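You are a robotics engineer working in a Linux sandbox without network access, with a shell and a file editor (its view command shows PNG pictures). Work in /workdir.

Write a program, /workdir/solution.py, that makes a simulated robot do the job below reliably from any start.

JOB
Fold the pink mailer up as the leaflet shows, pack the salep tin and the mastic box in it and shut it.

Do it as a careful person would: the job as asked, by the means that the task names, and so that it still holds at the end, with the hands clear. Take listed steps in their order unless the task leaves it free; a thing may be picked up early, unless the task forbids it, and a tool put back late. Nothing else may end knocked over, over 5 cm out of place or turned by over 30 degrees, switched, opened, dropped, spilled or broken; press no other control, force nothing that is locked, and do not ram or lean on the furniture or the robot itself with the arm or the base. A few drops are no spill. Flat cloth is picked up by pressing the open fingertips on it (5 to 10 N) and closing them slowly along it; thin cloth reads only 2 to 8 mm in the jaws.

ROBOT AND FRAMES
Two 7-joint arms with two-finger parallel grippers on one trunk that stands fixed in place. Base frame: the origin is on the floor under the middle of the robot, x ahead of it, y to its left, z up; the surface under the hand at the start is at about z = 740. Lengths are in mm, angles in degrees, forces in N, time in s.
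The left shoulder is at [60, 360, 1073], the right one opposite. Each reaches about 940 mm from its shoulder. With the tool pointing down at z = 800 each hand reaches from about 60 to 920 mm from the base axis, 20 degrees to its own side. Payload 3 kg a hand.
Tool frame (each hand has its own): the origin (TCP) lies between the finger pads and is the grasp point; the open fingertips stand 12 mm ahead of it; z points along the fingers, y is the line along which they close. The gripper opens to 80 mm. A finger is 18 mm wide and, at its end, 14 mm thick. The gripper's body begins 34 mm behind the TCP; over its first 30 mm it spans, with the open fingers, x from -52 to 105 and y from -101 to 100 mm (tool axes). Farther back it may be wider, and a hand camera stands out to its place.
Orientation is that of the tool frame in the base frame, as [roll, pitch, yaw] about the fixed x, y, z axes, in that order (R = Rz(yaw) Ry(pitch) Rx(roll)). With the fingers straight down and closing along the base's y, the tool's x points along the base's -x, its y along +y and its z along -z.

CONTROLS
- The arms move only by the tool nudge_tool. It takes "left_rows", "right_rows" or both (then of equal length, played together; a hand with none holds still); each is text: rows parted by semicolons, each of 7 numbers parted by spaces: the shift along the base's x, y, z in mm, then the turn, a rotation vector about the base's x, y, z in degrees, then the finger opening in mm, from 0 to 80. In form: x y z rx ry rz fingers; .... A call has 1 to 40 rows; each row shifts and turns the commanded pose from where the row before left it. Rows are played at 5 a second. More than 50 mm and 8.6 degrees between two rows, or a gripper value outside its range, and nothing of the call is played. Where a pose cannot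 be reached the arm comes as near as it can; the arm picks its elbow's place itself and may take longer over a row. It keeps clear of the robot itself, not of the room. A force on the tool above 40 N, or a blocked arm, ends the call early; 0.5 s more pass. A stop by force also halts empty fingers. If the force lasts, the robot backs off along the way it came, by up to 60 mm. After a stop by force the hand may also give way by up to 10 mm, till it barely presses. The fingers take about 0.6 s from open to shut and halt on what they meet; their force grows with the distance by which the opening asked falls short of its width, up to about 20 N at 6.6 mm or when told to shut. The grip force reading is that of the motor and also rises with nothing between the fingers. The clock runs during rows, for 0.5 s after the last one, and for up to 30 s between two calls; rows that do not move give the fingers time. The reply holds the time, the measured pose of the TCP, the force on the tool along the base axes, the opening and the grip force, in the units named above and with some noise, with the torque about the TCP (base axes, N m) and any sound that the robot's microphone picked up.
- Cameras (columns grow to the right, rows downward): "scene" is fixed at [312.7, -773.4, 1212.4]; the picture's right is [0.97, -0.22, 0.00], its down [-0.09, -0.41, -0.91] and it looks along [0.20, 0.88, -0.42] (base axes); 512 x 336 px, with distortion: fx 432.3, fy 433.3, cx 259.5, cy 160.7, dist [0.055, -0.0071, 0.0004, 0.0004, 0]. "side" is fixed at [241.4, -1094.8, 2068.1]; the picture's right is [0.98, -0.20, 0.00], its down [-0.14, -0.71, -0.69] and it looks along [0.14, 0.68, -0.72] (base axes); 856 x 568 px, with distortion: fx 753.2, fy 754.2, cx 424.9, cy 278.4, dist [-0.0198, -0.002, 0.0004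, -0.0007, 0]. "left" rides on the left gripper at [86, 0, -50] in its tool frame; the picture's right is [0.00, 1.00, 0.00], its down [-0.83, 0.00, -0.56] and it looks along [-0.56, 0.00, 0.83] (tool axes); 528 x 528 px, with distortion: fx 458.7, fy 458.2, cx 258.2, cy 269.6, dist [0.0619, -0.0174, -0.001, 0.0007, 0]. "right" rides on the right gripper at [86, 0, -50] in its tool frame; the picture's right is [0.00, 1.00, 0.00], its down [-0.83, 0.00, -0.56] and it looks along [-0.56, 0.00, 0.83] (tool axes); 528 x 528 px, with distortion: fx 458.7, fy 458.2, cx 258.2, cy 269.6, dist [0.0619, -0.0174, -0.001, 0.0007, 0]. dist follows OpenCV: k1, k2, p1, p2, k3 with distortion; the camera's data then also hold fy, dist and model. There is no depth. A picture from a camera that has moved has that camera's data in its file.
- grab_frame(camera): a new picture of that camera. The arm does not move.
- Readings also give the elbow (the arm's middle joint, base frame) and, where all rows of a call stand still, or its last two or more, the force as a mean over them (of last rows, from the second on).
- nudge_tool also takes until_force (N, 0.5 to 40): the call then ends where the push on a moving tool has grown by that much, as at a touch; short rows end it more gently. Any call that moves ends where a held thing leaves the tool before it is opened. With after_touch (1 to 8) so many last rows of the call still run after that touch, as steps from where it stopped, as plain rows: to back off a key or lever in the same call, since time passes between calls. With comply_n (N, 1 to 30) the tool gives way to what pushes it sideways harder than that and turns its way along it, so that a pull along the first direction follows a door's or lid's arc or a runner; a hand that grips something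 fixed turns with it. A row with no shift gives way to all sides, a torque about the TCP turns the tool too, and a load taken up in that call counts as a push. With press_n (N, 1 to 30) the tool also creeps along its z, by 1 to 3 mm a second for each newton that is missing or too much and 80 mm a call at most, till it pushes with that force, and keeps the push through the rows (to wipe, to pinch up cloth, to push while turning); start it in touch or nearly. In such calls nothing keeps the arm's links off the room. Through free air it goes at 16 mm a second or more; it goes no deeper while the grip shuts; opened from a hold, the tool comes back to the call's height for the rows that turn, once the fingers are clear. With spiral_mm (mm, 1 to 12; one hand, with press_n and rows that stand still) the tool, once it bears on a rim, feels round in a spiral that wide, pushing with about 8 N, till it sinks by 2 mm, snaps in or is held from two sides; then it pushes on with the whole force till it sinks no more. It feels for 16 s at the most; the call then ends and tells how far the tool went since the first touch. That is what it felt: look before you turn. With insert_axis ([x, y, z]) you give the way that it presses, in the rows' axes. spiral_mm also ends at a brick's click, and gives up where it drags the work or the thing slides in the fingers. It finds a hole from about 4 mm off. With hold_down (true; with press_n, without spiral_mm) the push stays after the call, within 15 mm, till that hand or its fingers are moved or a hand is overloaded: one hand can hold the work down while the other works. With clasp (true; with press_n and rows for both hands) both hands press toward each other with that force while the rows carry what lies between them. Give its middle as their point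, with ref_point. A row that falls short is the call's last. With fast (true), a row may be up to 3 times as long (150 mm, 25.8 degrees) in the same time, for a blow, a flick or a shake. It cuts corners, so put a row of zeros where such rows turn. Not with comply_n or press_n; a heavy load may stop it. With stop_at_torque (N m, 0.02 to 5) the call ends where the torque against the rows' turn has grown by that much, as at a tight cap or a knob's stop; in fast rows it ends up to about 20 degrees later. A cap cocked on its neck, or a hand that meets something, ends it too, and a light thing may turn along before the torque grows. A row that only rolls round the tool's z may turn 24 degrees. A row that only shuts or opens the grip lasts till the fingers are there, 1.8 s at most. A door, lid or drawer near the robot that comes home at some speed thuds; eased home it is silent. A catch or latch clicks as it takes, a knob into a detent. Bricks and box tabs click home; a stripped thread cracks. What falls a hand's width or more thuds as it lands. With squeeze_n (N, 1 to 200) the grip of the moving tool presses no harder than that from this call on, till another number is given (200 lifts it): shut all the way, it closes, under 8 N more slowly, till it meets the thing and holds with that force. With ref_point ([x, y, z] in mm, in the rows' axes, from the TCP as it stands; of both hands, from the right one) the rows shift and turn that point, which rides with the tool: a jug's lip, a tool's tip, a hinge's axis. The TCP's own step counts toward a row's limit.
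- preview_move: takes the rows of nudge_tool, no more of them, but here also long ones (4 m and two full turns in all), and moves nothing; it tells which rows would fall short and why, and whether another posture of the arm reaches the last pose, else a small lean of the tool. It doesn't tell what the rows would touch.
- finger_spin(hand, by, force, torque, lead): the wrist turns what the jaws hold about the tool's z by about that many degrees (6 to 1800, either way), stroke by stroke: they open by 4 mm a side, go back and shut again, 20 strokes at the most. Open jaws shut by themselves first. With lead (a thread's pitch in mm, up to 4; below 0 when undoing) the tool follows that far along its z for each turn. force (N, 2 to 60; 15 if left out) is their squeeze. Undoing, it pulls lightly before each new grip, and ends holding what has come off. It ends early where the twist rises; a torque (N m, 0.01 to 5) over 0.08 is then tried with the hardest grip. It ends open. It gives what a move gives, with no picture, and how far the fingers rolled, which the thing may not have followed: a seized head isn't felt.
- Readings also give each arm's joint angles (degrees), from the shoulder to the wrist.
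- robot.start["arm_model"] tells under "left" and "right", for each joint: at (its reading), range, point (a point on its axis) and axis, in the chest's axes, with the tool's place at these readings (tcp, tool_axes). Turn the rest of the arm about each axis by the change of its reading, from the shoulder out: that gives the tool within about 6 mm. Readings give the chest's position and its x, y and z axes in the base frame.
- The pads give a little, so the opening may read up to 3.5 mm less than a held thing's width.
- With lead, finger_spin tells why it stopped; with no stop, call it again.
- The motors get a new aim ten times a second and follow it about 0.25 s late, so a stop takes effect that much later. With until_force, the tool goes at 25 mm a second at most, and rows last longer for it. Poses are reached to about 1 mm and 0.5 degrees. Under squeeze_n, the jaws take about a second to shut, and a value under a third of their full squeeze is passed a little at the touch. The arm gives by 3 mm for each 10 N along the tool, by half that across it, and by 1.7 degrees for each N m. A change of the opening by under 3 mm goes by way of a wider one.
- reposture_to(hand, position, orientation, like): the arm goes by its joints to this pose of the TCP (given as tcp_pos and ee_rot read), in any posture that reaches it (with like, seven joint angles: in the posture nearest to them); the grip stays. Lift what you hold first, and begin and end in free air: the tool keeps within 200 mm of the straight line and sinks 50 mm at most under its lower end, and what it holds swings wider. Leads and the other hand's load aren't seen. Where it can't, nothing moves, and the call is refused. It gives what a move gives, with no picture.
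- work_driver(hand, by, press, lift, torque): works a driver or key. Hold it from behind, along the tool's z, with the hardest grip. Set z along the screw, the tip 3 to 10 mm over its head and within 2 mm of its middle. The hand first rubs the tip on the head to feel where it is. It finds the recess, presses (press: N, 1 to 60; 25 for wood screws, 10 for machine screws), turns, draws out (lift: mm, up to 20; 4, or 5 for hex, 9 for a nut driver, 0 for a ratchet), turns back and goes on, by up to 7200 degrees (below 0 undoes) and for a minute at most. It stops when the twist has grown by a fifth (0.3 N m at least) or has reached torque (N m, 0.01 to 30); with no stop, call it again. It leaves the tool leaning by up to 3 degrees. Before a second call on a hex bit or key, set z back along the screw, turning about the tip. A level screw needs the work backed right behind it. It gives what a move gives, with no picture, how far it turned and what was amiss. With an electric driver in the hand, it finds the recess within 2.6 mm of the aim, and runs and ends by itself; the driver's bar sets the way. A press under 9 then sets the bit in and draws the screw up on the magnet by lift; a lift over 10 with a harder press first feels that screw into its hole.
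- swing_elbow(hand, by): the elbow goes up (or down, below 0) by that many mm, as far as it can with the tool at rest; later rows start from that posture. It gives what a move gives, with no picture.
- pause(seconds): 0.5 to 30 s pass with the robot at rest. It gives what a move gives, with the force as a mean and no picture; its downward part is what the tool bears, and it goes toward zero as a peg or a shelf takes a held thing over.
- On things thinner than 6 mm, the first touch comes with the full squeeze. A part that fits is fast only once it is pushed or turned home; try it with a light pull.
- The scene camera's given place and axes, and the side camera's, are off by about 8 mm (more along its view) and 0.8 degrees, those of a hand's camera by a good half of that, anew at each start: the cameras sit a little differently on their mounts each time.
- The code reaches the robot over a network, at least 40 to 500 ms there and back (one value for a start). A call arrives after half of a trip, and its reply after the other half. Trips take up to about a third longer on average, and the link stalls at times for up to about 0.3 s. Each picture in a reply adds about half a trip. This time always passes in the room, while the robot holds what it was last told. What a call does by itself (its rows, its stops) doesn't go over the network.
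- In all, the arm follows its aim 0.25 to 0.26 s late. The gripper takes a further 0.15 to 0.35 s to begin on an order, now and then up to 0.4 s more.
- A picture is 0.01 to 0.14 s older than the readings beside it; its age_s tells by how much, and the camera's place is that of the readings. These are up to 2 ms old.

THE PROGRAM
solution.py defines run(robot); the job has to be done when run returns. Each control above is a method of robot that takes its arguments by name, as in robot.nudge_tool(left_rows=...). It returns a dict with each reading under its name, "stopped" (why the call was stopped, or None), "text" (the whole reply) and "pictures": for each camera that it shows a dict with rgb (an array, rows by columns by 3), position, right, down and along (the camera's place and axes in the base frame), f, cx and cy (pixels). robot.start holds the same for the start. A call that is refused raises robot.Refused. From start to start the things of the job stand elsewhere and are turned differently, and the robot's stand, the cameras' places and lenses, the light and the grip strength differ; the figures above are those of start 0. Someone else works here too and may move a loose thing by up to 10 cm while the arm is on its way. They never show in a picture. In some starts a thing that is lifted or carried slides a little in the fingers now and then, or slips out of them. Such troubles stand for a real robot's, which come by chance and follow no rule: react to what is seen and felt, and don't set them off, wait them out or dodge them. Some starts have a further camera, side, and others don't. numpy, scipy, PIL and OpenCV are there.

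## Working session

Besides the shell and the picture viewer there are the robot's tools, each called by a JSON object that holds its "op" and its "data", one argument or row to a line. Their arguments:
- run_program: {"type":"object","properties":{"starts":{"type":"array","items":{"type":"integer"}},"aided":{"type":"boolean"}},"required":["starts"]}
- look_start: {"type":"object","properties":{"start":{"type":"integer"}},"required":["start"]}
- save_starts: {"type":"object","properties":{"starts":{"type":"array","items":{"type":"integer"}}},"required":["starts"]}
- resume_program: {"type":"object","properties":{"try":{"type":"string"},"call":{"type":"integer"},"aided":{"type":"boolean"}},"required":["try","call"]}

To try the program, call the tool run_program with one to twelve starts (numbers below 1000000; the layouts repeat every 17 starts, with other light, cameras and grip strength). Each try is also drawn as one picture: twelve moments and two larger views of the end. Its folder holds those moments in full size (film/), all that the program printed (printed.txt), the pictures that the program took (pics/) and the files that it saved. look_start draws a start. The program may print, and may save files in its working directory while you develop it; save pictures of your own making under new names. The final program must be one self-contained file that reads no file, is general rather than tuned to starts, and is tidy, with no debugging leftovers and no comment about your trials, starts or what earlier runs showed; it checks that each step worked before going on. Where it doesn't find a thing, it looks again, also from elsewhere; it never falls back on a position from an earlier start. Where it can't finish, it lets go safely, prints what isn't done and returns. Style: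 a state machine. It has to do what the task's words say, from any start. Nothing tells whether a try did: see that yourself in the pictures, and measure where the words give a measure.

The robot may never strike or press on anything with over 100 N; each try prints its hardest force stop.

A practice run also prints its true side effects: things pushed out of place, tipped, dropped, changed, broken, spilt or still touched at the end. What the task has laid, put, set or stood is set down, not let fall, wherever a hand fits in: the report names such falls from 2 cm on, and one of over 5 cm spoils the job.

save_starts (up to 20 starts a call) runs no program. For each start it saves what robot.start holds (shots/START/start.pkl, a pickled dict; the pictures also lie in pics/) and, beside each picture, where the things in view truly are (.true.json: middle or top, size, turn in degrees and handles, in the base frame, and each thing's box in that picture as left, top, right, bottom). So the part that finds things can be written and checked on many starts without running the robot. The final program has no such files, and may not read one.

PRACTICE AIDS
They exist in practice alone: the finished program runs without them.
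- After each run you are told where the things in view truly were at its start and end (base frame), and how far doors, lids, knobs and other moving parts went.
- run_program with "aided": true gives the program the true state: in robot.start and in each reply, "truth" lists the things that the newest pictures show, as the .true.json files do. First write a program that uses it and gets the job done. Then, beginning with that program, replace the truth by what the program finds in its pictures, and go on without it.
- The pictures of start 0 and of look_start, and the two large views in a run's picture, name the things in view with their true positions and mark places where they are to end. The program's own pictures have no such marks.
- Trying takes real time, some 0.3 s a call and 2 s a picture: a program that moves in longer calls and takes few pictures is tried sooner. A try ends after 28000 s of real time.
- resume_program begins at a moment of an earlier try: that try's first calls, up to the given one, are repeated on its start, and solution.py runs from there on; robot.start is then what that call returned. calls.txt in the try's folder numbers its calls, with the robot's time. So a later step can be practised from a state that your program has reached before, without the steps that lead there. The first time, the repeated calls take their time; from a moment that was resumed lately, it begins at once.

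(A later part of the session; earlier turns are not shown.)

{"op": "run_program", "data": {
  "starts": [7009,7010,7011,7012,7013,7014,7015,7016,7017,7018,7019,7020]
}}

```text
start 7009: the program ran to its end; ended at 990 s after 479 calls; force stops 0; side effects: none; picture: runs/074_start7009/film.png
truly, at the start (base frame, mm): pink mailer middle [547.0, -9.0, 741.0], turned -127.0 degrees; salep tin middle [637.0, 335.0, 748.0], turned 74.0 degrees; pink mailer inside top [550.0, -12.0, 743.0], turned -127.0 degrees; mastic box middle [562.0, -356.0, 748.0], turned 74.0 degrees; pink mailer left front ear middle [546.0, 129.0, 741.0], turned to -0.0 degrees (shut 90.0, open 0.0); pink mailer left inner wall middle [656.0, 136.0, 741.0], turned to 0.0 degrees (shut 90.0, open 0.0); pink mailer left wall top middle [637.0, 110.0, 741.0], turned to 0.0 degrees (shut 90.0, open 0.0); pink mailer left outer wall middle [617.0, 85.0, 741.0], turned to -0.0 degrees (shut 90.0, open 0.0); pink mailer right lid wing middle [624.0, -190.0, 741.0], turned to 0.0 degrees (shut 90.0, open 0.0); pink mailer front wall middle [479.0, 42.0, 741.0], turned to 0.0 degrees (shut 90.0, open 0.0); pink mailer left back ear middle [680.0, 28.0, 741.0], turned to 0.0 degrees (shut 90.0, open 0.0); pink mailer right back ear middle [548.0, -148.0, 741.0], turned to 0.0 degrees (shut 90.0, open 0.0); pink mailer tuck flap middle [746.0, -159.0, 741.0], turned to -0.0 degrees (shut 90.0, open 0.0); pink mailer lid middle [682.0, -111.0, 741.0], turned to -0.0 degrees (shut 90.0, open 0.0); pink mailer back wall middle [615.0, -61.0, 741.0], turned to -0.0 degrees (shut 90.0, open 0.0); pink mailer right inner wall middle [437.0, -154.0, 741.0], turned to 0.0 degrees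 (shut 90.0, open 0.0)
truly, at the end (base frame, mm): pink mailer middle [489.0, -57.0, 741.0], turned -92.0 degrees; salep tin middle [496.0, -20.0, 751.0], turned -2.0 degrees; pink mailer inside top [493.0, -58.0, 743.0], turned -92.0 degrees; mastic box middle [492.0, -79.0, 751.0], turned -2.0 degrees; pink mailer right wall top middle [486.0, -143.0, 800.0], turned to 86.2 degrees (shut 90.0, open 0.0); pink mailer right back ear middle [517.0, -143.0, 769.0], turned to 89.5 degrees (shut 90.0, open 0.0); pink mailer right outer wall middle [486.0, -146.0, 771.0], turned to 89.5 degrees (shut 90.0, open 0.0); pink mailer right inner wall middle [486.0, -139.0, 771.0], turned to 93.1 degrees (shut 90.0, open 0.0); pink mailer right lid wing middle [487.0, -133.0, 776.0], turned to 92.5 degrees (shut 90.0, open 0.0); pink mailer right front ear middle [453.0, -141.0, 771.0], turned to 89.5 degrees (shut 90.0, open 0.0); pink mailer lid middle [489.0, -57.0, 797.0], turned to 91.1 degrees (shut 90.0, open 0.0); pink mailer back wall middle [545.0, -59.0, 771.0], turned to 91.3 degrees (shut 90.0, open 0.0); pink mailer left wall top middle [491.0, 28.0, 800.0], turned to 83.8 degrees (shut 90.0, open 0.0); pink mailer tuck flap middle [435.0, -56.0, 769.0], turned to 88.4 degrees (shut 90.0, open 0.0); pink mailer front wall middle [430.0, -56.0, 770.0], turned to 85.9 degrees (shut 90.0, open 0.0); pink mailer left outer wall middle [492.0, 31.0, 771.0], turned to 89.5 degrees (shut 90.0, open 0.0)
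truly, parts that move: pink mailer left front ear turns from 90 (shut) to 0 (open) degrees: -0 at the start, -26.7 to 143.9 on the way, 89.5 at the end; pink mailer left inner wall turns from 90 (shut) to 0 (open) degrees: 0 at the start, -0.1 to 111.1 on the way, 95.5 at the end; pink mailer left wall top turns from 90 (shut) to 0 (open) degrees: 0 at the start, -0.3 to 98.5 on the way, 83.8 at the end; pink mailer left outer wall turns from 90 (shut) to 0 (open) degrees: -0 at the start, -1 to 90.4 on the way, 89.5 at the end; pink mailer right lid wing turns from 90 (shut) to 0 (open) degrees: 0 at the start, 0 to 157.8 on the way, 92.5 at the end; pink mailer front wall turns from 90 (shut) to 0 (open) degrees: 0 at the start, 0 to 147.9 on the way, 85.9 at the end; pink mailer left back ear turns from 90 (shut) to 0 (open) degrees: 0 at the start, -30.5 to 142.5 on the way, 89.5 at the end; pink mailer right back ear turns from 90 (shut) to 0 (open) degrees: 0 at the start, -30.5 to 143.9 on the way, 89.5 at the end
The mailer is folded, packed and shut.

start 7010: the program ran to its end; ended at 1076 s after 476 calls; force stops 0; side effects: none; picture: runs/074_start7010/film.png
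truly, at the start (base frame, mm): pink mailer middle [534.0, -22.0, 741.0], turned 150.0 degrees; salep tin middle [535.0, 218.0, 748.0], turned 93.0 degrees; pink mailer inside top [532.0, -26.0, 743.0], turned 150.0 degrees; mastic box middle [455.0, -439.0, 748.0], turned 58.0 degrees; pink mailer front wall middle [577.0, 51.0, 741.0], turned to 0.0 degrees (shut 90.0, open 0.0); pink mailer right front ear middle [481.0, 106.0, 741.0], turned to -0.0 degrees (shut 90.0, open 0.0); pink mailer right outer wall middle [432.0, 37.0, 741.0], turned to -0.0 degrees (shut 90.0, open 0.0); pink mailer tuck flap middle [408.0, -238.0, 741.0], turned to -0.0 degrees (shut 90.0, open 0.0); pink mailer left front ear middle [671.0, -5.0, 741.0], turned to -0.0 degrees (shut 90.0, open 0.0); pink mailer right wall top middle [404.0, 53.0, 741.0], turned to 0.0 degrees (shut 90.0, open 0.0); pink mailer left lid wing middle [533.0, -219.0, 741.0], turned to 0.0 degrees (shut 90.0, open 0.0); pink mailer lid middle [448.0, -169.0, 741.0], turned to -0.0 degrees (shut 90.0, open 0.0); pink mailer right inner wall middle [377.0, 69.0, 741.0], turned to 0.0 degrees (shut 90.0, open 0.0); pink mailer left outer wall middle [635.0, -81.0, 741.0], turned to -0.0 degrees (shut 90.0, open 0.0); pink mailer back wall middle [491.0, -96.0, 741.0], turned to -0.0 degrees (shut 90.0, open 0.0); pink mailer right back ear middle [396.0, -40.0, 741.0], turned to 0.0 degrees (shut 90.0, open 0.0)
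truly, at the end (base frame, mm): pink mailer middle [497.0, -62.0, 741.0], turned -91.0 degrees; salep tin middle [504.0, -25.0, 751.0], turned 179.0 degrees; pink mailer inside top [501.0, -62.0, 743.0], turned -91.0 degrees; mastic box middle [497.0, -84.0, 751.0], turned -1.0 degrees; pink mailer right wall top middle [495.0, -147.0, 800.0], turned to 89.0 degrees (shut 90.0, open 0.0); pink mailer right outer wall middle [495.0, -150.0, 771.0], turned to 89.5 degrees (shut 90.0, open 0.0); pink mailer right back ear middle [526.0, -147.0, 769.0], turned to 89.5 degrees (shut 90.0, open 0.0); pink mailer right lid wing middle [496.0, -138.0, 776.0], turned to 91.5 degrees (shut 90.0, open 0.0); pink mailer right inner wall middle [495.0, -143.0, 771.0], turned to 90.3 degrees (shut 90.0, open 0.0); pink mailer right front ear middle [462.0, -146.0, 771.0], turned to 89.5 degrees (shut 90.0, open 0.0); pink mailer lid middle [497.0, -62.0, 797.0], turned to 91.0 degrees (shut 90.0, open 0.0); pink mailer back wall middle [553.0, -63.0, 771.0], turned to 91.3 degrees (shut 90.0, open 0.0); pink mailer tuck flap middle [443.0, -61.0, 769.0], turned to 88.4 degrees (shut 90.0, open 0.0); pink mailer front wall middle [438.0, -61.0, 770.0], turned to 86.1 degrees (shut 90.0, open 0.0); pink mailer left wall top middle [498.0, 24.0, 800.0], turned to 85.8 degrees (shut 90.0, open 0.0); pink mailer left outer wall middle [498.0, 27.0, 771.0], turned to 89.5 degrees (shut 90.0, open 0.0)
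truly, parts that move: pink mailer front wall turns from 90 (shut) to 0 (open) degrees: 0 at the start, 0 to 148.3 on the way, 86.1 at the end; pink mailer right front ear turns from 90 (shut) to 0 (open) degrees: -0 at the start, -27.8 to 144.1 on the way, 89.5 at the end; pink mailer right outer wall turns from 90 (shut) to 0 (open) degrees: -0 at the start, -1.2 to 90.4 on the way, 89.5 at the end; pink mailer tuck flap turns from 90 (shut) to 0 (open) degrees: -0 at the start, -25 to 117.9 on the way, 88.4 at the end; pink mailer left front ear turns from 90 (shut) to 0 (open) degrees: -0 at the start, -27.8 to 145 on the way, 89.5 at the end; pink mailer right wall top turns from 90 (shut) to 0 (open) degrees: 0 at the start, -0.7 to 97.6 on the way, 89 at the end; pink mailer left lid wing turns from 90 (shut) to 0 (open) degrees: 0 at the start, 0 to 154.8 on the way, 90.7 at the end; pink mailer lid turns from 90 (shut) to 0 (open) degrees: -0 at the start, -43.4 to 91.1 on the way, 91 at the end
The mailer is folded, packed and shut.

start 7011: the program ran to its end; ended at 1130 s after 467 calls; force stops 0; side effects: none; picture: runs/074_start7011/film.png
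truly, at the start (base frame, mm): pink mailer middle [586.0, 116.0, 741.0], turned -126.0 degrees; salep tin middle [474.0, 420.0, 748.0], turned 127.0 degrees; pink mailer inside top [589.0, 113.0, 743.0], turned -126.0 degrees; mastic box middle [498.0, -180.0, 748.0], turned 18.0 degrees; pink mailer right inner wall middle [480.0, -31.0, 741.0], turned to 0.0 degrees (shut 90.0, open 0.0); pink mailer right wall top middle [498.0, -6.0, 741.0], turned to 0.0 degrees (shut 90.0, open 0.0); pink mailer right outer wall middle [517.0, 21.0, 741.0], turned to -0.0 degrees (shut 90.0, open 0.0); pink mailer right back ear middle [590.0, -22.0, 741.0], turned to 0.0 degrees (shut 90.0, open 0.0); pink mailer right front ear middle [454.0, 76.0, 741.0], turned to -0.0 degrees (shut 90.0, open 0.0); pink mailer right lid wing middle [667.0, -64.0, 741.0], turned to 0.0 degrees (shut 90.0, open 0.0); pink mailer back wall middle [656.0, 66.0, 741.0], turned to -0.0 degrees (shut 90.0, open 0.0); pink mailer front wall middle [517.0, 166.0, 741.0], turned to 0.0 degrees (shut 90.0, open 0.0); pink mailer lid middle [723.0, 16.0, 741.0], turned to -0.0 degrees (shut 90.0, open 0.0); pink mailer left front ear middle [582.0, 254.0, 741.0], turned to -0.0 degrees (shut 90.0, open 0.0); pink mailer tuck flap middle [788.0, -31.0, 741.0], turned to -0.0 degrees (shut 90.0, open 0.0); pink mailer left back ear middle [719.0, 155.0, 741.0], turned to 0.0 degrees (shut 90.0, open 0.0)
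truly, at the end (base frame, mm): pink mailer middle [520.0, -64.0, 741.0], turned -92.0 degrees; salep tin middle [528.0, -27.0, 751.0], turned 179.0 degrees; mastic box middle [521.0, -86.0, 751.0], turned -2.0 degrees; pink mailer right wall top middle [517.0, -149.0, 800.0], turned to 88.3 degrees (shut 90.0, open 0.0); pink mailer right outer wall middle [517.0, -152.0, 771.0], turned to 89.5 degrees (shut 90.0, open 0.0); pink mailer right back ear middle [548.0, -150.0, 769.0], turned to 89.5 degrees (shut 90.0, open 0.0); pink mailer right lid wing middle [518.0, -141.0, 776.0], turned to 89.3 degrees (shut 90.0, open 0.0); pink mailer right inner wall middle [517.0, -145.0, 771.0], turned to 91.0 degrees (shut 90.0, open 0.0); pink mailer right front ear middle [483.0, -148.0, 771.0], turned to 89.5 degrees (shut 90.0, open 0.0); pink mailer lid middle [521.0, -64.0, 797.0], turned to 91.1 degrees (shut 90.0, open 0.0); pink mailer back wall middle [576.0, -66.0, 771.0], turned to 91.2 degrees (shut 90.0, open 0.0); pink mailer tuck flap middle [466.0, -62.0, 769.0], turned to 88.3 degrees (shut 90.0, open 0.0); pink mailer front wall middle [462.0, -62.0, 770.0], turned to 85.8 degrees (shut 90.0, open 0.0); pink mailer left wall top middle [523.0, 21.0, 800.0], turned to 87.2 degrees (shut 90.0, open 0.0); pink mailer left outer wall middle [524.0, 25.0, 771.0], turned to 89.5 degrees (shut 90.0, open 0.0); pink mailer left front ear middle [490.0, 23.0, 771.0], turned to 89.5 degrees (shut 90.0, open 0.0)
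truly, parts that move: pink mailer right inner wall turns from 90 (shut) to 0 (open) degrees: 0 at the start, -0.4 to 111.3 on the way, 91 at the end; pink mailer right wall top turns from 90 (shut) to 0 (open) degrees: 0 at the start, -0.7 to 97.4 on the way, 88.3 at the end; pink mailer right outer wall turns from 90 (shut) to 0 (open) degrees: -0 at the start, -0.6 to 90.4 on the way, 89.5 at the end; pink mailer right back ear turns from 90 (shut) to 0 (open) degrees: 0 at the start, -28.4 to 142.6 on the way, 89.5 at the end; pink mailer right front ear turns from 90 (shut) to 0 (open) degrees: -0 at the start, -27 to 144.7 on the way, 89.5 at the end; pink mailer right lid wing turns from 90 (shut) to 0 (open) degrees: 0 at the start, 0 to 158.7 on the way, 89.3 at the end; pink mailer back wall turns from 90 (shut) to 0 (open) degrees: -0 at the start, -0.1 to 148.5 on the way, 91.2 at the end; pink mailer front wall turns from 90 (shut) to 0 (open) degrees: 0 at the start, 0 to 147.8 on the way, 85.8 at the end
The mailer is folded, packed and shut.

start 7012: the program ran to its end; ended at 1082 s after 496 calls; force stops 0; side effects: none; picture: runs/074_start7012/film.png
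truly, at the start (base frame, mm): pink mailer middle [636.0, -12.0, 741.0], turned 10.0 degrees; salep tin middle [531.0, 414.0, 748.0], turned -121.0 degrees; pink mailer inside top [635.0, -8.0, 743.0], turned 10.0 degrees; mastic box middle [541.0, -232.0, 748.0], turned -79.0 degrees; pink mailer tuck flap middle [591.0, 234.0, 741.0], turned to -0.0 degrees (shut 90.0, open 0.0); pink mailer lid middle [605.0, 155.0, 741.0], turned to -0.0 degrees (shut 90.0, open 0.0); pink mailer right lid wing middle [702.0, 174.0, 741.0], turned to 0.0 degrees (shut 90.0, open 0.0); pink mailer left lid wing middle [509.0, 138.0, 741.0], turned to 0.0 degrees (shut 90.0, open 0.0); pink mailer front wall middle [651.0, -96.0, 741.0], turned to 0.0 degrees (shut 90.0, open 0.0); pink mailer left front ear middle [543.0, -114.0, 741.0], turned to -0.0 degrees (shut 90.0, open 0.0); pink mailer back wall middle [621.0, 73.0, 741.0], turned to -0.0 degrees (shut 90.0, open 0.0); pink mailer right front ear middle [759.0, -75.0, 741.0], turned to -0.0 degrees (shut 90.0, open 0.0); pink mailer right back ear middle [729.0, 91.0, 741.0], turned to 0.0 degrees (shut 90.0, open 0.0); pink mailer left back ear middle [513.0, 51.0, 741.0], turned to 0.0 degrees (shut 90.0, open 0.0); pink mailer left outer wall middle [520.0, -33.0, 741.0], turned to -0.0 degrees (shut 90.0, open 0.0); pink mailer left wall top middle [489.0, -39.0, 741.0], turned to 0.0 degrees (shut 90.0, open 0.0)
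truly, at the end (base frame, mm): pink mailer middle [538.0, 61.0, 741.0], turned -86.0 degrees; salep tin middle [540.0, 97.0, 751.0], turned -176.0 degrees; pink mailer inside top [542.0, 61.0, 743.0], turned -86.0 degrees; mastic box middle [547.0, 40.0, 751.0], turned 4.0 degrees; pink mailer left wall top middle [532.0, 146.0, 800.0], turned to 82.6 degrees (shut 90.0, open 0.0); pink mailer left outer wall middle [532.0, 149.0, 771.0], turned to 89.6 degrees (shut 90.0, open 0.0); pink mailer left back ear middle [563.0, 148.0, 769.0], turned to 89.5 degrees (shut 90.0, open 0.0); pink mailer left inner wall middle [532.0, 142.0, 772.0], turned to 96.7 degrees (shut 90.0, open 0.0); pink mailer left lid wing middle [533.0, 137.0, 776.0], turned to 92.0 degrees (shut 90.0, open 0.0); pink mailer left front ear middle [498.0, 144.0, 771.0], turned to 89.5 degrees (shut 90.0, open 0.0); pink mailer lid middle [539.0, 61.0, 797.0], turned to 91.0 degrees (shut 90.0, open 0.0); pink mailer back wall middle [594.0, 65.0, 771.0], turned to 91.3 degrees (shut 90.0, open 0.0); pink mailer tuck flap middle [485.0, 57.0, 769.0], turned to 88.4 degrees (shut 90.0, open 0.0); pink mailer front wall middle [480.0, 57.0, 770.0], turned to 85.4 degrees (shut 90.0, open 0.0); pink mailer right wall top middle [545.0, -24.0, 800.0], turned to 81.4 degrees (shut 90.0, open 0.0); pink mailer right outer wall middle [545.0, -27.0, 771.0], turned to 89.6 degrees (shut 90.0, open 0.0)
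truly, parts that move: pink mailer tuck flap turns from 90 (shut) to 0 (open) degrees: -0 at the start, -25.3 to 120.4 on the way, 88.4 at the end; pink mailer lid turns from 90 (shut) to 0 (open) degrees: -0 at the start, -43.2 to 91.1 on the way, 91 at the end; pink mailer right lid wing turns from 90 (shut) to 0 (open) degrees: 0 at the start, 0 to 156.7 on the way, 92 at the end; pink mailer left lid wing turns from 90 (shut) to 0 (open) degrees: 0 at the start, 0 to 158.5 on the way, 92 at the end; pink mailer front wall turns from 90 (shut) to 0 (open) degrees: 0 at the start, 0 to 147.6 on the way, 85.4 at the end; pink mailer left front ear turns from 90 (shut) to 0 (open) degrees: -0 at the start, -25.4 to 144.2 on the way, 89.5 at the end; pink mailer back wall turns from 90 (shut) to 0 (open) degrees: -0 at the start, -0.1 to 148.5 on the way, 91.3 at the end; pink mailer right front ear turns from 90 (shut) to 0 (open) degrees: -0 at the start, -25.4 to 143.9 on the way, 89.5 at the end
The mailer is folded, packed and shut.

start 7013: the program ran to its end; ended at 1105 s after 480 calls; force stops 1, the hardest at 40 N; side effects: none; picture: runs/074_start7013/film.png
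truly, at the start (base frame, mm): pink mailer middle [505.0, -98.0, 741.0], turned -55.0 degrees; salep tin middle [405.0, 304.0, 748.0], turned -161.0 degrees; pink mailer inside top [508.0, -96.0, 743.0], turned -55.0 degrees; mastic box middle [366.0, -429.0, 748.0], turned 97.0 degrees; pink mailer right front ear middle [499.0, -236.0, 741.0], turned to -0.0 degrees (shut 90.0, open 0.0); pink mailer front wall middle [435.0, -147.0, 741.0], turned to 0.0 degrees (shut 90.0, open 0.0); pink mailer right outer wall middle [572.0, -195.0, 741.0], turned to -0.0 degrees (shut 90.0, open 0.0); pink mailer right wall top middle [591.0, -221.0, 741.0], turned to 0.0 degrees (shut 90.0, open 0.0); pink mailer right inner wall middle [609.0, -247.0, 741.0], turned to 0.0 degrees (shut 90.0, open 0.0); pink mailer left lid wing middle [588.0, 80.0, 741.0], turned to 0.0 degrees (shut 90.0, open 0.0); pink mailer tuck flap middle [710.0, 45.0, 741.0], turned to -0.0 degrees (shut 90.0, open 0.0); pink mailer lid middle [644.0, -1.0, 741.0], turned to -0.0 degrees (shut 90.0, open 0.0); pink mailer left back ear middle [511.0, 40.0, 741.0], turned to 0.0 degrees (shut 90.0, open 0.0); pink mailer left front ear middle [373.0, -56.0, 741.0], turned to -0.0 degrees (shut 90.0, open 0.0); pink mailer right back ear middle [637.0, -140.0, 741.0], turned to 0.0 degrees (shut 90.0, open 0.0); pink mailer back wall middle [575.0, -49.0, 741.0], turned to -0.0 degrees (shut 90.0, open 0.0)
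truly, at the end (base frame, mm): pink mailer middle [498.0, 58.0, 741.0], turned -88.0 degrees; pink mailer inside top [502.0, 58.0, 743.0], turned -88.0 degrees; mastic box middle [504.0, 35.0, 751.0], turned 2.0 degrees; pink mailer left wall top middle [494.0, 143.0, 800.0], turned to 89.1 degrees (shut 90.0, open 0.0); pink mailer left back ear middle [525.0, 144.0, 769.0], turned to 89.5 degrees (shut 90.0, open 0.0); pink mailer left outer wall middle [494.0, 146.0, 771.0], turned to 89.5 degrees (shut 90.0, open 0.0); pink mailer left lid wing middle [495.0, 135.0, 776.0], turned to 90.1 degrees (shut 90.0, open 0.0); pink mailer left inner wall middle [494.0, 139.0, 771.0], turned to 90.2 degrees (shut 90.0, open 0.0); pink mailer left front ear middle [461.0, 141.0, 771.0], turned to 89.5 degrees (shut 90.0, open 0.0); pink mailer lid middle [498.0, 58.0, 797.0], turned to 91.1 degrees (shut 90.0, open 0.0); pink mailer back wall middle [553.0, 60.0, 771.0], turned to 91.2 degrees (shut 90.0, open 0.0); pink mailer right wall top middle [501.0, -27.0, 800.0], turned to 84.4 degrees (shut 90.0, open 0.0); pink mailer tuck flap middle [444.0, 56.0, 769.0], turned to 88.4 degrees (shut 90.0, open 0.0); pink mailer front wall middle [439.0, 55.0, 770.0], turned to 86.0 degrees (shut 90.0, open 0.0); pink mailer right outer wall middle [501.0, -31.0, 771.0], turned to 89.5 degrees (shut 90.0, open 0.0); pink mailer right back ear middle [532.0, -26.0, 769.0], turned to 89.5 degrees (shut 90.0, open 0.0)
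truly, parts that move: pink mailer right front ear turns from 90 (shut) to 0 (open) degrees: -0 at the start, -27.8 to 144.7 on the way, 89.5 at the end; pink mailer front wall turns from 90 (shut) to 0 (open) degrees: 0 at the start, 0 to 148.7 on the way, 86 at the end; pink mailer right outer wall turns from 90 (shut) to 0 (open) degrees: -0 at the start, -1.2 to 90.4 on the way, 89.5 at the end; pink mailer right wall top turns from 90 (shut) to 0 (open) degrees: 0 at the start, -1.4 to 97.9 on the way, 84.4 at the end; pink mailer right inner wall turns from 90 (shut) to 0 (open) degrees: 0 at the start, -1 to 114.5 on the way, 94.9 at the end; pink mailer left lid wing turns from 90 (shut) to 0 (open) degrees: 0 at the start, 0 to 159.8 on the way, 90.1 at the end; pink mailer tuck flap turns from 90 (shut) to 0 (open) degrees: -0 at the start, -25.3 to 118.8 on the way, 88.4 at the end; pink mailer lid turns from 90 (shut) to 0 (open) degrees: -0 at the start, -44 to 91.2 on the way, 91.1 at the end
Could not turn the blank into place: a hand could not get along its way.
The mailer is folded, packed and shut.

start 7014: the program ran to its end; ended at 1056 s after 463 calls; force stops 1, the hardest at 40 N; side effects: none; picture: runs/074_start7014/film.png
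truly, at the start (base frame, mm): pink mailer middle [575.0, 129.0, 741.0], turned -163.0 degrees; salep tin middle [505.0, 453.0, 748.0], turned -89.0 degrees; pink mailer inside top [576.0, 125.0, 743.0], turned -163.0 degrees; mastic box middle [412.0, -145.0, 748.0], turned 135.0 degrees; pink mailer right lid wing middle [532.0, -63.0, 741.0], turned to 0.0 degrees (shut 90.0, open 0.0); pink mailer lid middle [625.0, -33.0, 741.0], turned to -0.0 degrees (shut 90.0, open 0.0); pink mailer back wall middle [600.0, 47.0, 741.0], turned to -0.0 degrees (shut 90.0, open 0.0); pink mailer right back ear middle [495.0, 15.0, 741.0], turned to 0.0 degrees (shut 90.0, open 0.0); pink mailer tuck flap middle [649.0, -110.0, 741.0], turned to -0.0 degrees (shut 90.0, open 0.0); pink mailer left lid wing middle [719.0, -5.0, 741.0], turned to 0.0 degrees (shut 90.0, open 0.0); pink mailer right outer wall middle [463.0, 93.0, 741.0], turned to -0.0 degrees (shut 90.0, open 0.0); pink mailer left back ear middle [705.0, 81.0, 741.0], turned to 0.0 degrees (shut 90.0, open 0.0); pink mailer right wall top middle [432.0, 84.0, 741.0], turned to 0.0 degrees (shut 90.0, open 0.0); pink mailer right inner wall middle [401.0, 74.0, 741.0], turned to 0.0 degrees (shut 90.0, open 0.0); pink mailer front wall middle [549.0, 210.0, 741.0], turned to 0.0 degrees (shut 90.0, open 0.0); pink mailer left outer wall middle [687.0, 164.0, 741.0], turned to -0.0 degrees (shut 90.0, open 0.0)
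truly, at the end (base frame, mm): pink mailer middle [511.0, -61.0, 741.0], turned -91.0 degrees; pink mailer inside top [515.0, -61.0, 743.0], turned -91.0 degrees; mastic box middle [514.0, -84.0, 751.0], turned 179.0 degrees; pink mailer right wall top middle [509.0, -146.0, 800.0], turned to 88.9 degrees (shut 90.0, open 0.0); pink mailer right outer wall middle [509.0, -150.0, 771.0], turned to 89.5 degrees (shut 90.0, open 0.0); pink mailer right back ear middle [540.0, -147.0, 769.0], turned to 89.5 degrees (shut 90.0, open 0.0); pink mailer right inner wall middle [509.0, -142.0, 771.0], turned to 90.4 degrees (shut 90.0, open 0.0); pink mailer right lid wing middle [510.0, -137.0, 776.0], turned to 92.3 degrees (shut 90.0, open 0.0); pink mailer right front ear middle [476.0, -146.0, 771.0], turned to 89.5 degrees (shut 90.0, open 0.0); pink mailer lid middle [511.0, -61.0, 797.0], turned to 91.5 degrees (shut 90.0, open 0.0); pink mailer back wall middle [567.0, -62.0, 771.0], turned to 90.8 degrees (shut 90.0, open 0.0); pink mailer tuck flap middle [457.0, -60.0, 769.0], turned to 87.9 degrees (shut 90.0, open 0.0); pink mailer front wall middle [452.0, -60.0, 770.0], turned to 86.5 degrees (shut 90.0, open 0.0); pink mailer left wall top middle [512.0, 24.0, 800.0], turned to 85.5 degrees (shut 90.0, open 0.0); pink mailer left outer wall middle [512.0, 27.0, 771.0], turned to 89.5 degrees (shut 90.0, open 0.0); pink mailer left back ear middle [544.0, 23.0, 769.0], turned to 89.5 degrees (shut 90.0, open 0.0)
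truly, parts that move: pink mailer right lid wing turns from 90 (shut) to 0 (open) degrees: 0 at the start, 0 to 160.1 on the way, 92.3 at the end; pink mailer lid turns from 90 (shut) to 0 (open) degrees: -0 at the start, -44 to 91.6 on the way, 91.5 at the end; pink mailer back wall turns from 90 (shut) to 0 (open) degrees: -0 at the start, -0 to 148.2 on the way, 90.8 at the end; pink mailer right back ear turns from 90 (shut) to 0 (open) degrees: 0 at the start, -27.9 to 142.1 on the way, 89.5 at the end; pink mailer tuck flap turns from 90 (shut) to 0 (open) degrees: -0 at the start, -25.2 to 117.5 on the way, 87.9 at the end; pink mailer left lid wing turns from 90 (shut) to 0 (open) degrees: 0 at the start, 0 to 155.2 on the way, 91.3 at the end; pink mailer right outer wall turns from 90 (shut) to 0 (open) degrees: -0 at the start, -0.5 to 90.4 on the way, 89.5 at the end; pink mailer left back ear turns from 90 (shut) to 0 (open) degrees: 0 at the start, -27.9 to 142.1 on the way, 89.5 at the end
The mailer is folded, packed and shut.

start 7015: the program ran to its end; ended at 1114 s after 493 calls; force stops 0; side effects: none; picture: runs/074_start7015/film.png
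truly, at the start (base frame, mm): pink mailer middle [477.0, 75.0, 741.0], turned -31.0 degrees; salep tin middle [445.0, 422.0, 748.0], turned -39.0 degrees; pink mailer inside top [479.0, 78.0, 743.0], turned -31.0 degrees; mastic box middle [396.0, -109.0, 748.0], turned -28.0 degrees; pink mailer left lid wing middle [479.0, 271.0, 741.0], turned to 0.0 degrees (shut 90.0, open 0.0); pink mailer tuck flap middle [604.0, 290.0, 741.0], turned to -0.0 degrees (shut 90.0, open 0.0); pink mailer lid middle [563.0, 221.0, 741.0], turned to -0.0 degrees (shut 90.0, open 0.0); pink mailer left back ear middle [425.0, 203.0, 741.0], turned to 0.0 degrees (shut 90.0, open 0.0); pink mailer back wall middle [521.0, 149.0, 741.0], turned to -0.0 degrees (shut 90.0, open 0.0); pink mailer right lid wing middle [648.0, 172.0, 741.0], turned to 0.0 degrees (shut 90.0, open 0.0); pink mailer front wall middle [434.0, 1.0, 741.0], turned to 0.0 degrees (shut 90.0, open 0.0); pink mailer left outer wall middle [376.0, 134.0, 741.0], turned to -0.0 degrees (shut 90.0, open 0.0); pink mailer left wall top middle [348.0, 151.0, 741.0], turned to 0.0 degrees (shut 90.0, open 0.0); pink mailer right front ear middle [529.0, -53.0, 741.0], turned to -0.0 degrees (shut 90.0, open 0.0); pink mailer right back ear middle [614.0, 92.0, 741.0], turned to 0.0 degrees (shut 90.0, open 0.0); pink mailer left front ear middle [340.0, 58.0, 741.0], turned to -0.0 degrees (shut 90.0, open 0.0)
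truly, at the end (base frame, mm): pink mailer middle [497.0, 62.0, 741.0], turned -91.0 degrees; salep tin middle [502.0, 98.0, 751.0], turned -2.0 degrees; pink mailer inside top [501.0, 62.0, 743.0], turned -91.0 degrees; mastic box middle [501.0, 38.0, 751.0], turned -2.0 degrees; pink mailer left wall top middle [498.0, 147.0, 800.0], turned to 85.5 degrees (shut 90.0, open 0.0); pink mailer left outer wall middle [498.0, 150.0, 771.0], turned to 89.5 degrees (shut 90.0, open 0.0); pink mailer left back ear middle [529.0, 146.0, 769.0], turned to 89.5 degrees (shut 90.0, open 0.0); pink mailer left inner wall middle [498.0, 143.0, 772.0], turned to 93.8 degrees (shut 90.0, open 0.0); pink mailer left lid wing middle [499.0, 138.0, 776.0], turned to 92.5 degrees (shut 90.0, open 0.0); pink mailer left front ear middle [465.0, 147.0, 771.0], turned to 89.5 degrees (shut 90.0, open 0.0); pink mailer lid middle [497.0, 62.0, 797.0], turned to 91.1 degrees (shut 90.0, open 0.0); pink mailer back wall middle [553.0, 61.0, 771.0], turned to 91.3 degrees (shut 90.0, open 0.0); pink mailer tuck flap middle [443.0, 63.0, 769.0], turned to 88.4 degrees (shut 90.0, open 0.0); pink mailer front wall middle [438.0, 63.0, 770.0], turned to 86.1 degrees (shut 90.0, open 0.0); pink mailer right wall top middle [495.0, -23.0, 800.0], turned to 80.3 degrees (shut 90.0, open 0.0); pink mailer right outer wall middle [495.0, -27.0, 771.0], turned to 89.6 degrees (shut 90.0, open 0.0)
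truly, parts that move: pink mailer left lid wing turns from 90 (shut) to 0 (open) degrees: 0 at the start, 0 to 157.4 on the way, 92.5 at the end; pink mailer tuck flap turns from 90 (shut) to 0 (open) degrees: -0 at the start, -25.4 to 118.6 on the way, 88.4 at the end; pink mailer lid turns from 90 (shut) to 0 (open) degrees: -0 at the start, -42.3 to 91.2 on the way, 91.1 at the end; pink mailer left back ear turns from 90 (shut) to 0 (open) degrees: 0 at the start, -32.4 to 142.8 on the way, 89.5 at the end; pink mailer back wall turns from 90 (shut) to 0 (open) degrees: -0 at the start, -0 to 149.3 on the way, 91.3 at the end; pink mailer right lid wing turns from 90 (shut) to 0 (open) degrees: 0 at the start, 0 to 157.9 on the way, 89.1 at the end; pink mailer front wall turns from 90 (shut) to 0 (open) degrees: 0 at the start, 0 to 147.7 on the way, 86.1 at the end; pink mailer left outer wall turns from 90 (shut) to 0 (open) degrees: -0 at the start, -0.8 to 90.4 on the way, 89.5 at the end
Could not fold the first wing: the look afterwards does not show it done.
The mailer is folded, packed and shut.

start 7016: the program ran to its end; ended at 1051 s after 472 calls; force stops 0; side effects: none; picture: runs/074_start7016/film.png
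truly, at the start (base frame, mm): pink mailer middle [462.0, -149.0, 741.0], turned -94.0 degrees; salep tin middle [428.0, 313.0, 748.0], turned -166.0 degrees; pink mailer inside top [466.0, -149.0, 743.0], turned -94.0 degrees; mastic box middle [364.0, -468.0, 748.0], turned -57.0 degrees; pink mailer left inner wall middle [474.0, 33.0, 741.0], turned to 0.0 degrees (shut 90.0, open 0.0); pink mailer left wall top middle [472.0, 1.0, 741.0], turned to 0.0 degrees (shut 90.0, open 0.0); pink mailer left outer wall middle [470.0, -31.0, 741.0], turned to -0.0 degrees (shut 90.0, open 0.0); pink mailer left back ear middle [554.0, -45.0, 741.0], turned to 0.0 degrees (shut 90.0, open 0.0); pink mailer right inner wall middle [450.0, -330.0, 741.0], turned to 0.0 degrees (shut 90.0, open 0.0); pink mailer left lid wing middle [639.0, -62.0, 741.0], turned to 0.0 degrees (shut 90.0, open 0.0); pink mailer left front ear middle [386.0, -33.0, 741.0], turned to -0.0 degrees (shut 90.0, open 0.0); pink mailer right wall top middle [452.0, -298.0, 741.0], turned to 0.0 degrees (shut 90.0, open 0.0); pink mailer right outer wall middle [454.0, -266.0, 741.0], turned to -0.0 degrees (shut 90.0, open 0.0); pink mailer right front ear middle [371.0, -253.0, 741.0], turned to -0.0 degrees (shut 90.0, open 0.0); pink mailer back wall middle [548.0, -154.0, 741.0], turned to -0.0 degrees (shut 90.0, open 0.0); pink mailer right back ear middle [539.0, -264.0, 741.0], turned to 0.0 degrees (shut 90.0, open 0.0)
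truly, at the end (base frame, mm): pink mailer middle [491.0, -61.0, 741.0], turned -92.0 degrees; salep tin middle [496.0, -26.0, 751.0], turned 178.0 degrees; pink mailer inside top [495.0, -62.0, 743.0], turned -92.0 degrees; mastic box middle [493.0, -85.0, 751.0], turned -3.0 degrees; pink mailer right wall top middle [488.0, -147.0, 800.0], turned to 89.0 degrees (shut 90.0, open 0.0); pink mailer right back ear middle [519.0, -148.0, 769.0], turned to 89.5 degrees (shut 90.0, open 0.0); pink mailer right outer wall middle [488.0, -150.0, 771.0], turned to 89.5 degrees (shut 90.0, open 0.0); pink mailer right lid wing middle [488.0, -138.0, 776.0], turned to 90.0 degrees (shut 90.0, open 0.0); pink mailer right inner wall middle [488.0, -143.0, 771.0], turned to 90.2 degrees (shut 90.0, open 0.0); pink mailer right front ear middle [455.0, -145.0, 770.0], turned to 89.5 degrees (shut 90.0, open 0.0); pink mailer lid middle [492.0, -61.0, 797.0], turned to 91.1 degrees (shut 90.0, open 0.0); pink mailer back wall middle [547.0, -64.0, 771.0], turned to 91.3 degrees (shut 90.0, open 0.0); pink mailer tuck flap middle [438.0, -59.0, 769.0], turned to 88.4 degrees (shut 90.0, open 0.0); pink mailer front wall middle [434.0, -59.0, 770.0], turned to 87.0 degrees (shut 90.0, open 0.0); pink mailer left wall top middle [495.0, 24.0, 800.0], turned to 87.1 degrees (shut 90.0, open 0.0); pink mailer left outer wall middle [495.0, 27.0, 771.0], turned to 89.5 degrees (shut 90.0, open 0.0)
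truly, parts that move: pink mailer left inner wall turns from 90 (shut) to 0 (open) degrees: 0 at the start, -1.4 to 109.4 on the way, 92.2 at the end; pink mailer left wall top turns from 90 (shut) to 0 (open) degrees: 0 at the start, -1.6 to 99.1 on the way, 87.1 at the end; pink mailer left outer wall turns from 90 (shut) to 0 (open) degrees: -0 at the start, -1.2 to 90.4 on the way, 89.5 at the end; pink mailer left back ear turns from 90 (shut) to 0 (open) degrees: 0 at the start, -32.4 to 143.4 on the way, 89.5 at the end; pink mailer right inner wall turns from 90 (shut) to 0 (open) degrees: 0 at the start, -0.2 to 109.1 on the way, 90.2 at the end; pink mailer left lid wing turns from 90 (shut) to 0 (open) degrees: 0 at the start, 0 to 159.1 on the way, 89.9 at the end; pink mailer left front ear turns from 90 (shut) to 0 (open) degrees: -0 at the start, -29.8 to 146.3 on the way, 89.5 at the end; pink mailer right wall top turns from 90 (shut) to 0 (open) degrees: 0 at the start, -0.6 to 98.1 on the way, 89 at the end
The mailer is folded, packed and shut.

start 7017: the program ran to its end; ended at 1024 s after 481 calls; force stops 0; side effects: none; picture: runs/074_start7017/film.png
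truly, at the start (base frame, mm): pink mailer middle [570.0, 213.0, 741.0], turned -97.0 degrees; salep tin middle [495.0, 503.0, 748.0], turned -112.0 degrees; pink mailer inside top [574.0, 212.0, 743.0], turned -97.0 degrees; mastic box middle [473.0, -193.0, 748.0], turned -170.0 degrees; pink mailer right inner wall middle [548.0, 33.0, 741.0], turned to 0.0 degrees (shut 90.0, open 0.0); pink mailer right wall top middle [552.0, 64.0, 741.0], turned to 0.0 degrees (shut 90.0, open 0.0); pink mailer left front ear middle [500.0, 332.0, 741.0], turned to -0.0 degrees (shut 90.0, open 0.0); pink mailer right outer wall middle [556.0, 96.0, 741.0], turned to -0.0 degrees (shut 90.0, open 0.0); pink mailer right front ear middle [473.0, 114.0, 741.0], turned to -0.0 degrees (shut 90.0, open 0.0); pink mailer left inner wall middle [592.0, 393.0, 741.0], turned to 0.0 degrees (shut 90.0, open 0.0); pink mailer left wall top middle [588.0, 362.0, 741.0], turned to 0.0 degrees (shut 90.0, open 0.0); pink mailer left outer wall middle [584.0, 330.0, 741.0], turned to -0.0 degrees (shut 90.0, open 0.0); pink mailer right back ear middle [640.0, 94.0, 741.0], turned to 0.0 degrees (shut 90.0, open 0.0); pink mailer front wall middle [485.0, 223.0, 741.0], turned to 0.0 degrees (shut 90.0, open 0.0); pink mailer right lid wing middle [727.0, 95.0, 741.0], turned to 0.0 degrees (shut 90.0, open 0.0); pink mailer left back ear middle [667.0, 312.0, 741.0], turned to 0.0 degrees (shut 90.0, open 0.0)
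truly, at the end (base frame, mm): pink mailer middle [508.0, -62.0, 741.0], turned -92.0 degrees; salep tin middle [513.0, -27.0, 751.0], turned -2.0 degrees; pink mailer right wall top middle [505.0, -147.0, 800.0], turned to 87.8 degrees (shut 90.0, open 0.0); pink mailer right outer wall middle [505.0, -150.0, 771.0], turned to 89.5 degrees (shut 90.0, open 0.0); pink mailer right back ear middle [536.0, -148.0, 769.0], turned to 89.5 degrees (shut 90.0, open 0.0); pink mailer right lid wing middle [505.0, -138.0, 776.0], turned to 91.4 degrees (shut 90.0, open 0.0); pink mailer right inner wall middle [505.0, -143.0, 771.0], turned to 91.5 degrees (shut 90.0, open 0.0); pink mailer right front ear middle [471.0, -146.0, 771.0], turned to 89.5 degrees (shut 90.0, open 0.0); pink mailer lid middle [508.0, -62.0, 797.0], turned to 91.1 degrees (shut 90.0, open 0.0); pink mailer back wall middle [564.0, -64.0, 771.0], turned to 91.3 degrees (shut 90.0, open 0.0); pink mailer tuck flap middle [454.0, -60.0, 769.0], turned to 88.4 degrees (shut 90.0, open 0.0); pink mailer front wall middle [450.0, -60.0, 770.0], turned to 86.1 degrees (shut 90.0, open 0.0); pink mailer left wall top middle [511.0, 23.0, 800.0], turned to 83.9 degrees (shut 90.0, open 0.0); pink mailer left outer wall middle [511.0, 27.0, 771.0], turned to 89.5 degrees (shut 90.0, open 0.0); pink mailer left back ear middle [542.0, 22.0, 769.0], turned to 89.5 degrees (shut 90.0, open 0.0); pink mailer left inner wall middle [511.0, 20.0, 772.0], turned to 95.3 degrees (shut 90.0, open 0.0)
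truly, parts that move: pink mailer right inner wall turns from 90 (shut) to 0 (open) degrees: 0 at the start, -0.4 to 112.1 on the way, 91.5 at the end; pink mailer right wall top turns from 90 (shut) to 0 (open) degrees: 0 at the start, -0.7 to 97.6 on the way, 87.8 at the end; pink mailer left front ear turns from 90 (shut) to 0 (open) degrees: -0 at the start, -28.5 to 144.2 on the way, 89.5 at the end; pink mailer right outer wall turns from 90 (shut) to 0 (open) degrees: -0 at the start, -0.5 to 90.4 on the way, 89.5 at the end; pink mailer right front ear turns from 90 (shut) to 0 (open) degrees: -0 at the start, -28.5 to 145.1 on the way, 89.5 at the end; pink mailer left inner wall turns from 90 (shut) to 0 (open) degrees: 0 at the start, 0 to 111.4 on the way, 95.3 at the end; pink mailer left wall top turns from 90 (shut) to 0 (open) degrees: 0 at the start, -0.3 to 98.3 on the way, 83.9 at the end; pink mailer left outer wall turns from 90 (shut) to 0 (open) degrees: -0 at the start, -0.2 to 90.4 on the way, 89.5 at the end
The mailer is folded, packed and shut.

start 7018: the program ran to its end; ended at 1108 s after 491 calls; force stops 0; side effects: none; picture: runs/074_start7018/film.png
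truly, at the start (base frame, mm): pink mailer middle [600.0, -2.0, 741.0], turned 30.0 degrees; salep tin middle [677.0, 290.0, 748.0], turned 65.0 degrees; pink mailer inside top [598.0, 1.0, 743.0], turned 30.0 degrees; mastic box middle [685.0, -333.0, 748.0], turned 76.0 degrees; pink mailer left front ear middle [547.0, -130.0, 741.0], turned to -0.0 degrees (shut 90.0, open 0.0); pink mailer right lid wing middle [599.0, 194.0, 741.0], turned to 0.0 degrees (shut 90.0, open 0.0); pink mailer tuck flap middle [474.0, 214.0, 741.0], turned to -0.0 degrees (shut 90.0, open 0.0); pink mailer front wall middle [642.0, -76.0, 741.0], turned to 0.0 degrees (shut 90.0, open 0.0); pink mailer right back ear middle [652.0, 126.0, 741.0], turned to 0.0 degrees (shut 90.0, open 0.0); pink mailer left wall top middle [470.0, -77.0, 741.0], turned to -0.0 degrees (shut 90.0, open 0.0); pink mailer lid middle [515.0, 144.0, 741.0], turned to -0.0 degrees (shut 90.0, open 0.0); pink mailer left outer wall middle [498.0, -61.0, 741.0], turned to -0.0 degrees (shut 90.0, open 0.0); pink mailer left inner wall middle [442.0, -93.0, 741.0], turned to -0.0 degrees (shut 90.0, open 0.0); pink mailer back wall middle [557.0, 72.0, 741.0], turned to -0.0 degrees (shut 90.0, open 0.0); pink mailer right wall top middle [729.0, 73.0, 741.0], turned to 0.0 degrees (shut 90.0, open 0.0); pink mailer right outer wall middle [701.0, 57.0, 741.0], turned to -0.0 degrees (shut 90.0, open 0.0)
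truly, at the end (base frame, mm): pink mailer middle [529.0, 62.0, 741.0], turned -88.0 degrees; salep tin middle [533.0, 100.0, 751.0], turned 2.0 degrees; pink mailer inside top [533.0, 62.0, 743.0], turned -88.0 degrees; mastic box middle [536.0, 41.0, 751.0], turned 2.0 degrees; pink mailer left wall top middle [526.0, 147.0, 800.0], turned to 88.1 degrees (shut 90.0, open 0.0); pink mailer left outer wall middle [526.0, 151.0, 771.0], turned to 89.5 degrees (shut 90.0, open 0.0); pink mailer left back ear middle [557.0, 148.0, 769.0], turned to 89.5 degrees (shut 90.0, open 0.0); pink mailer left lid wing middle [527.0, 139.0, 776.0], turned to 90.9 degrees (shut 90.0, open 0.0); pink mailer left inner wall middle [526.0, 143.0, 771.0], turned to 91.1 degrees (shut 90.0, open 0.0); pink mailer left front ear middle [493.0, 146.0, 771.0], turned to 89.5 degrees (shut 90.0, open 0.0); pink mailer lid middle [529.0, 62.0, 797.0], turned to 91.0 degrees (shut 90.0, open 0.0); pink mailer back wall middle [585.0, 64.0, 771.0], turned to 91.3 degrees (shut 90.0, open 0.0); pink mailer tuck flap middle [475.0, 60.0, 769.0], turned to 88.4 degrees (shut 90.0, open 0.0); pink mailer front wall middle [471.0, 60.0, 770.0], turned to 86.0 degrees (shut 90.0, open 0.0); pink mailer right wall top middle [532.0, -23.0, 800.0], turned to 87.4 degrees (shut 90.0, open 0.0); pink mailer right outer wall middle [532.0, -26.0, 771.0], turned to 89.5 degrees (shut 90.0, open 0.0)
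truly, parts that move: pink mailer left front ear turns from 90 (shut) to 0 (open) degrees: -0 at the start, -27 to 143.8 on the way, 89.5 at the end; pink mailer right lid wing turns from 90 (shut) to 0 (open) degrees: 0 at the start, 0 to 154.8 on the way, 90.8 at the end; pink mailer tuck flap turns from 90 (shut) to 0 (open) degrees: -0 at the start, -23.4 to 119.5 on the way, 88.4 at the end; pink mailer front wall turns from 90 (shut) to 0 (open) degrees: 0 at the start, 0 to 147.9 on the way, 86 at the end; pink mailer right back ear turns from 90 (shut) to 0 (open) degrees: 0 at the start, -29.5 to 142.9 on the way, 89.5 at the end; pink mailer left wall top turns from 90 (shut) to 0 (open) degrees: -0 at the start, -0.6 to 98.3 on the way, 88.1 at the end; pink mailer lid turns from 90 (shut) to 0 (open) degrees: -0 at the start, -43.2 to 91.1 on the way, 91 at the end; pink mailer left outer wall turns from 90 (shut) to 0 (open) degrees: -0 at the start, -0.5 to 90.4 on the way, 89.5 at the end
The mailer is folded, packed and shut.

start 7019: the program ran to its end; ended at 981 s after 479 calls; force stops 0; side effects: none; picture: runs/074_start7019/film.png
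truly, at the start (base frame, mm): pink mailer middle [599.0, 77.0, 741.0], turned 180.0 degrees; salep tin middle [537.0, 321.0, 748.0], turned 17.0 degrees; pink mailer inside top [599.0, 73.0, 743.0], turned 180.0 degrees; mastic box middle [590.0, -238.0, 748.0], turned 161.0 degrees; pink mailer tuck flap middle [598.0, -173.0, 741.0], turned to -0.0 degrees (shut 90.0, open 0.0); pink mailer right lid wing middle [500.0, -93.0, 741.0], turned to 0.0 degrees (shut 90.0, open 0.0); pink mailer lid middle [598.0, -93.0, 741.0], turned to -0.0 degrees (shut 90.0, open 0.0); pink mailer right front ear middle [490.0, 161.0, 741.0], turned to -0.0 degrees (shut 90.0, open 0.0); pink mailer front wall middle [599.0, 162.0, 741.0], turned to 0.0 degrees (shut 90.0, open 0.0); pink mailer right back ear middle [489.0, -7.0, 741.0], turned to 0.0 degrees (shut 90.0, open 0.0); pink mailer back wall middle [599.0, -9.0, 741.0], turned to -0.0 degrees (shut 90.0, open 0.0); pink mailer left lid wing middle [697.0, -94.0, 741.0], turned to 0.0 degrees (shut 90.0, open 0.0); pink mailer right outer wall middle [482.0, 77.0, 741.0], turned to -0.0 degrees (shut 90.0, open 0.0); pink mailer right wall top middle [449.0, 77.0, 741.0], turned to 0.0 degrees (shut 90.0, open 0.0); pink mailer right inner wall middle [417.0, 77.0, 741.0], turned to 0.0 degrees (shut 90.0, open 0.0); pink mailer left front ear middle [709.0, 160.0, 741.0], turned to -0.0 degrees (shut 90.0, open 0.0)
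truly, at the end (base frame, mm): pink mailer middle [524.0, -57.0, 741.0], turned -92.0 degrees; salep tin middle [530.0, -21.0, 751.0], turned -3.0 degrees; pink mailer inside top [528.0, -57.0, 743.0], turned -92.0 degrees; mastic box middle [527.0, -80.0, 751.0], turned 177.0 degrees; pink mailer right wall top middle [520.0, -142.0, 800.0], turned to 85.9 degrees (shut 90.0, open 0.0); pink mailer right outer wall middle [520.0, -146.0, 771.0], turned to 89.5 degrees (shut 90.0, open 0.0); pink mailer right back ear middle [552.0, -144.0, 769.0], turned to 89.5 degrees (shut 90.0, open 0.0); pink mailer right inner wall middle [521.0, -139.0, 771.0], turned to 93.4 degrees (shut 90.0, open 0.0); pink mailer right lid wing middle [521.0, -134.0, 776.0], turned to 90.6 degrees (shut 90.0, open 0.0); pink mailer right front ear middle [487.0, -141.0, 771.0], turned to 89.5 degrees (shut 90.0, open 0.0); pink mailer lid middle [525.0, -57.0, 797.0], turned to 91.4 degrees (shut 90.0, open 0.0); pink mailer back wall middle [580.0, -60.0, 771.0], turned to 91.0 degrees (shut 90.0, open 0.0); pink mailer left wall top middle [528.0, 28.0, 800.0], turned to 84.2 degrees (shut 90.0, open 0.0); pink mailer tuck flap middle [470.0, -55.0, 769.0], turned to 88.0 degrees (shut 90.0, open 0.0); pink mailer front wall middle [466.0, -55.0, 770.0], turned to 86.0 degrees (shut 90.0, open 0.0); pink mailer left outer wall middle [528.0, 31.0, 771.0], turned to 89.5 degrees (shut 90.0, open 0.0)
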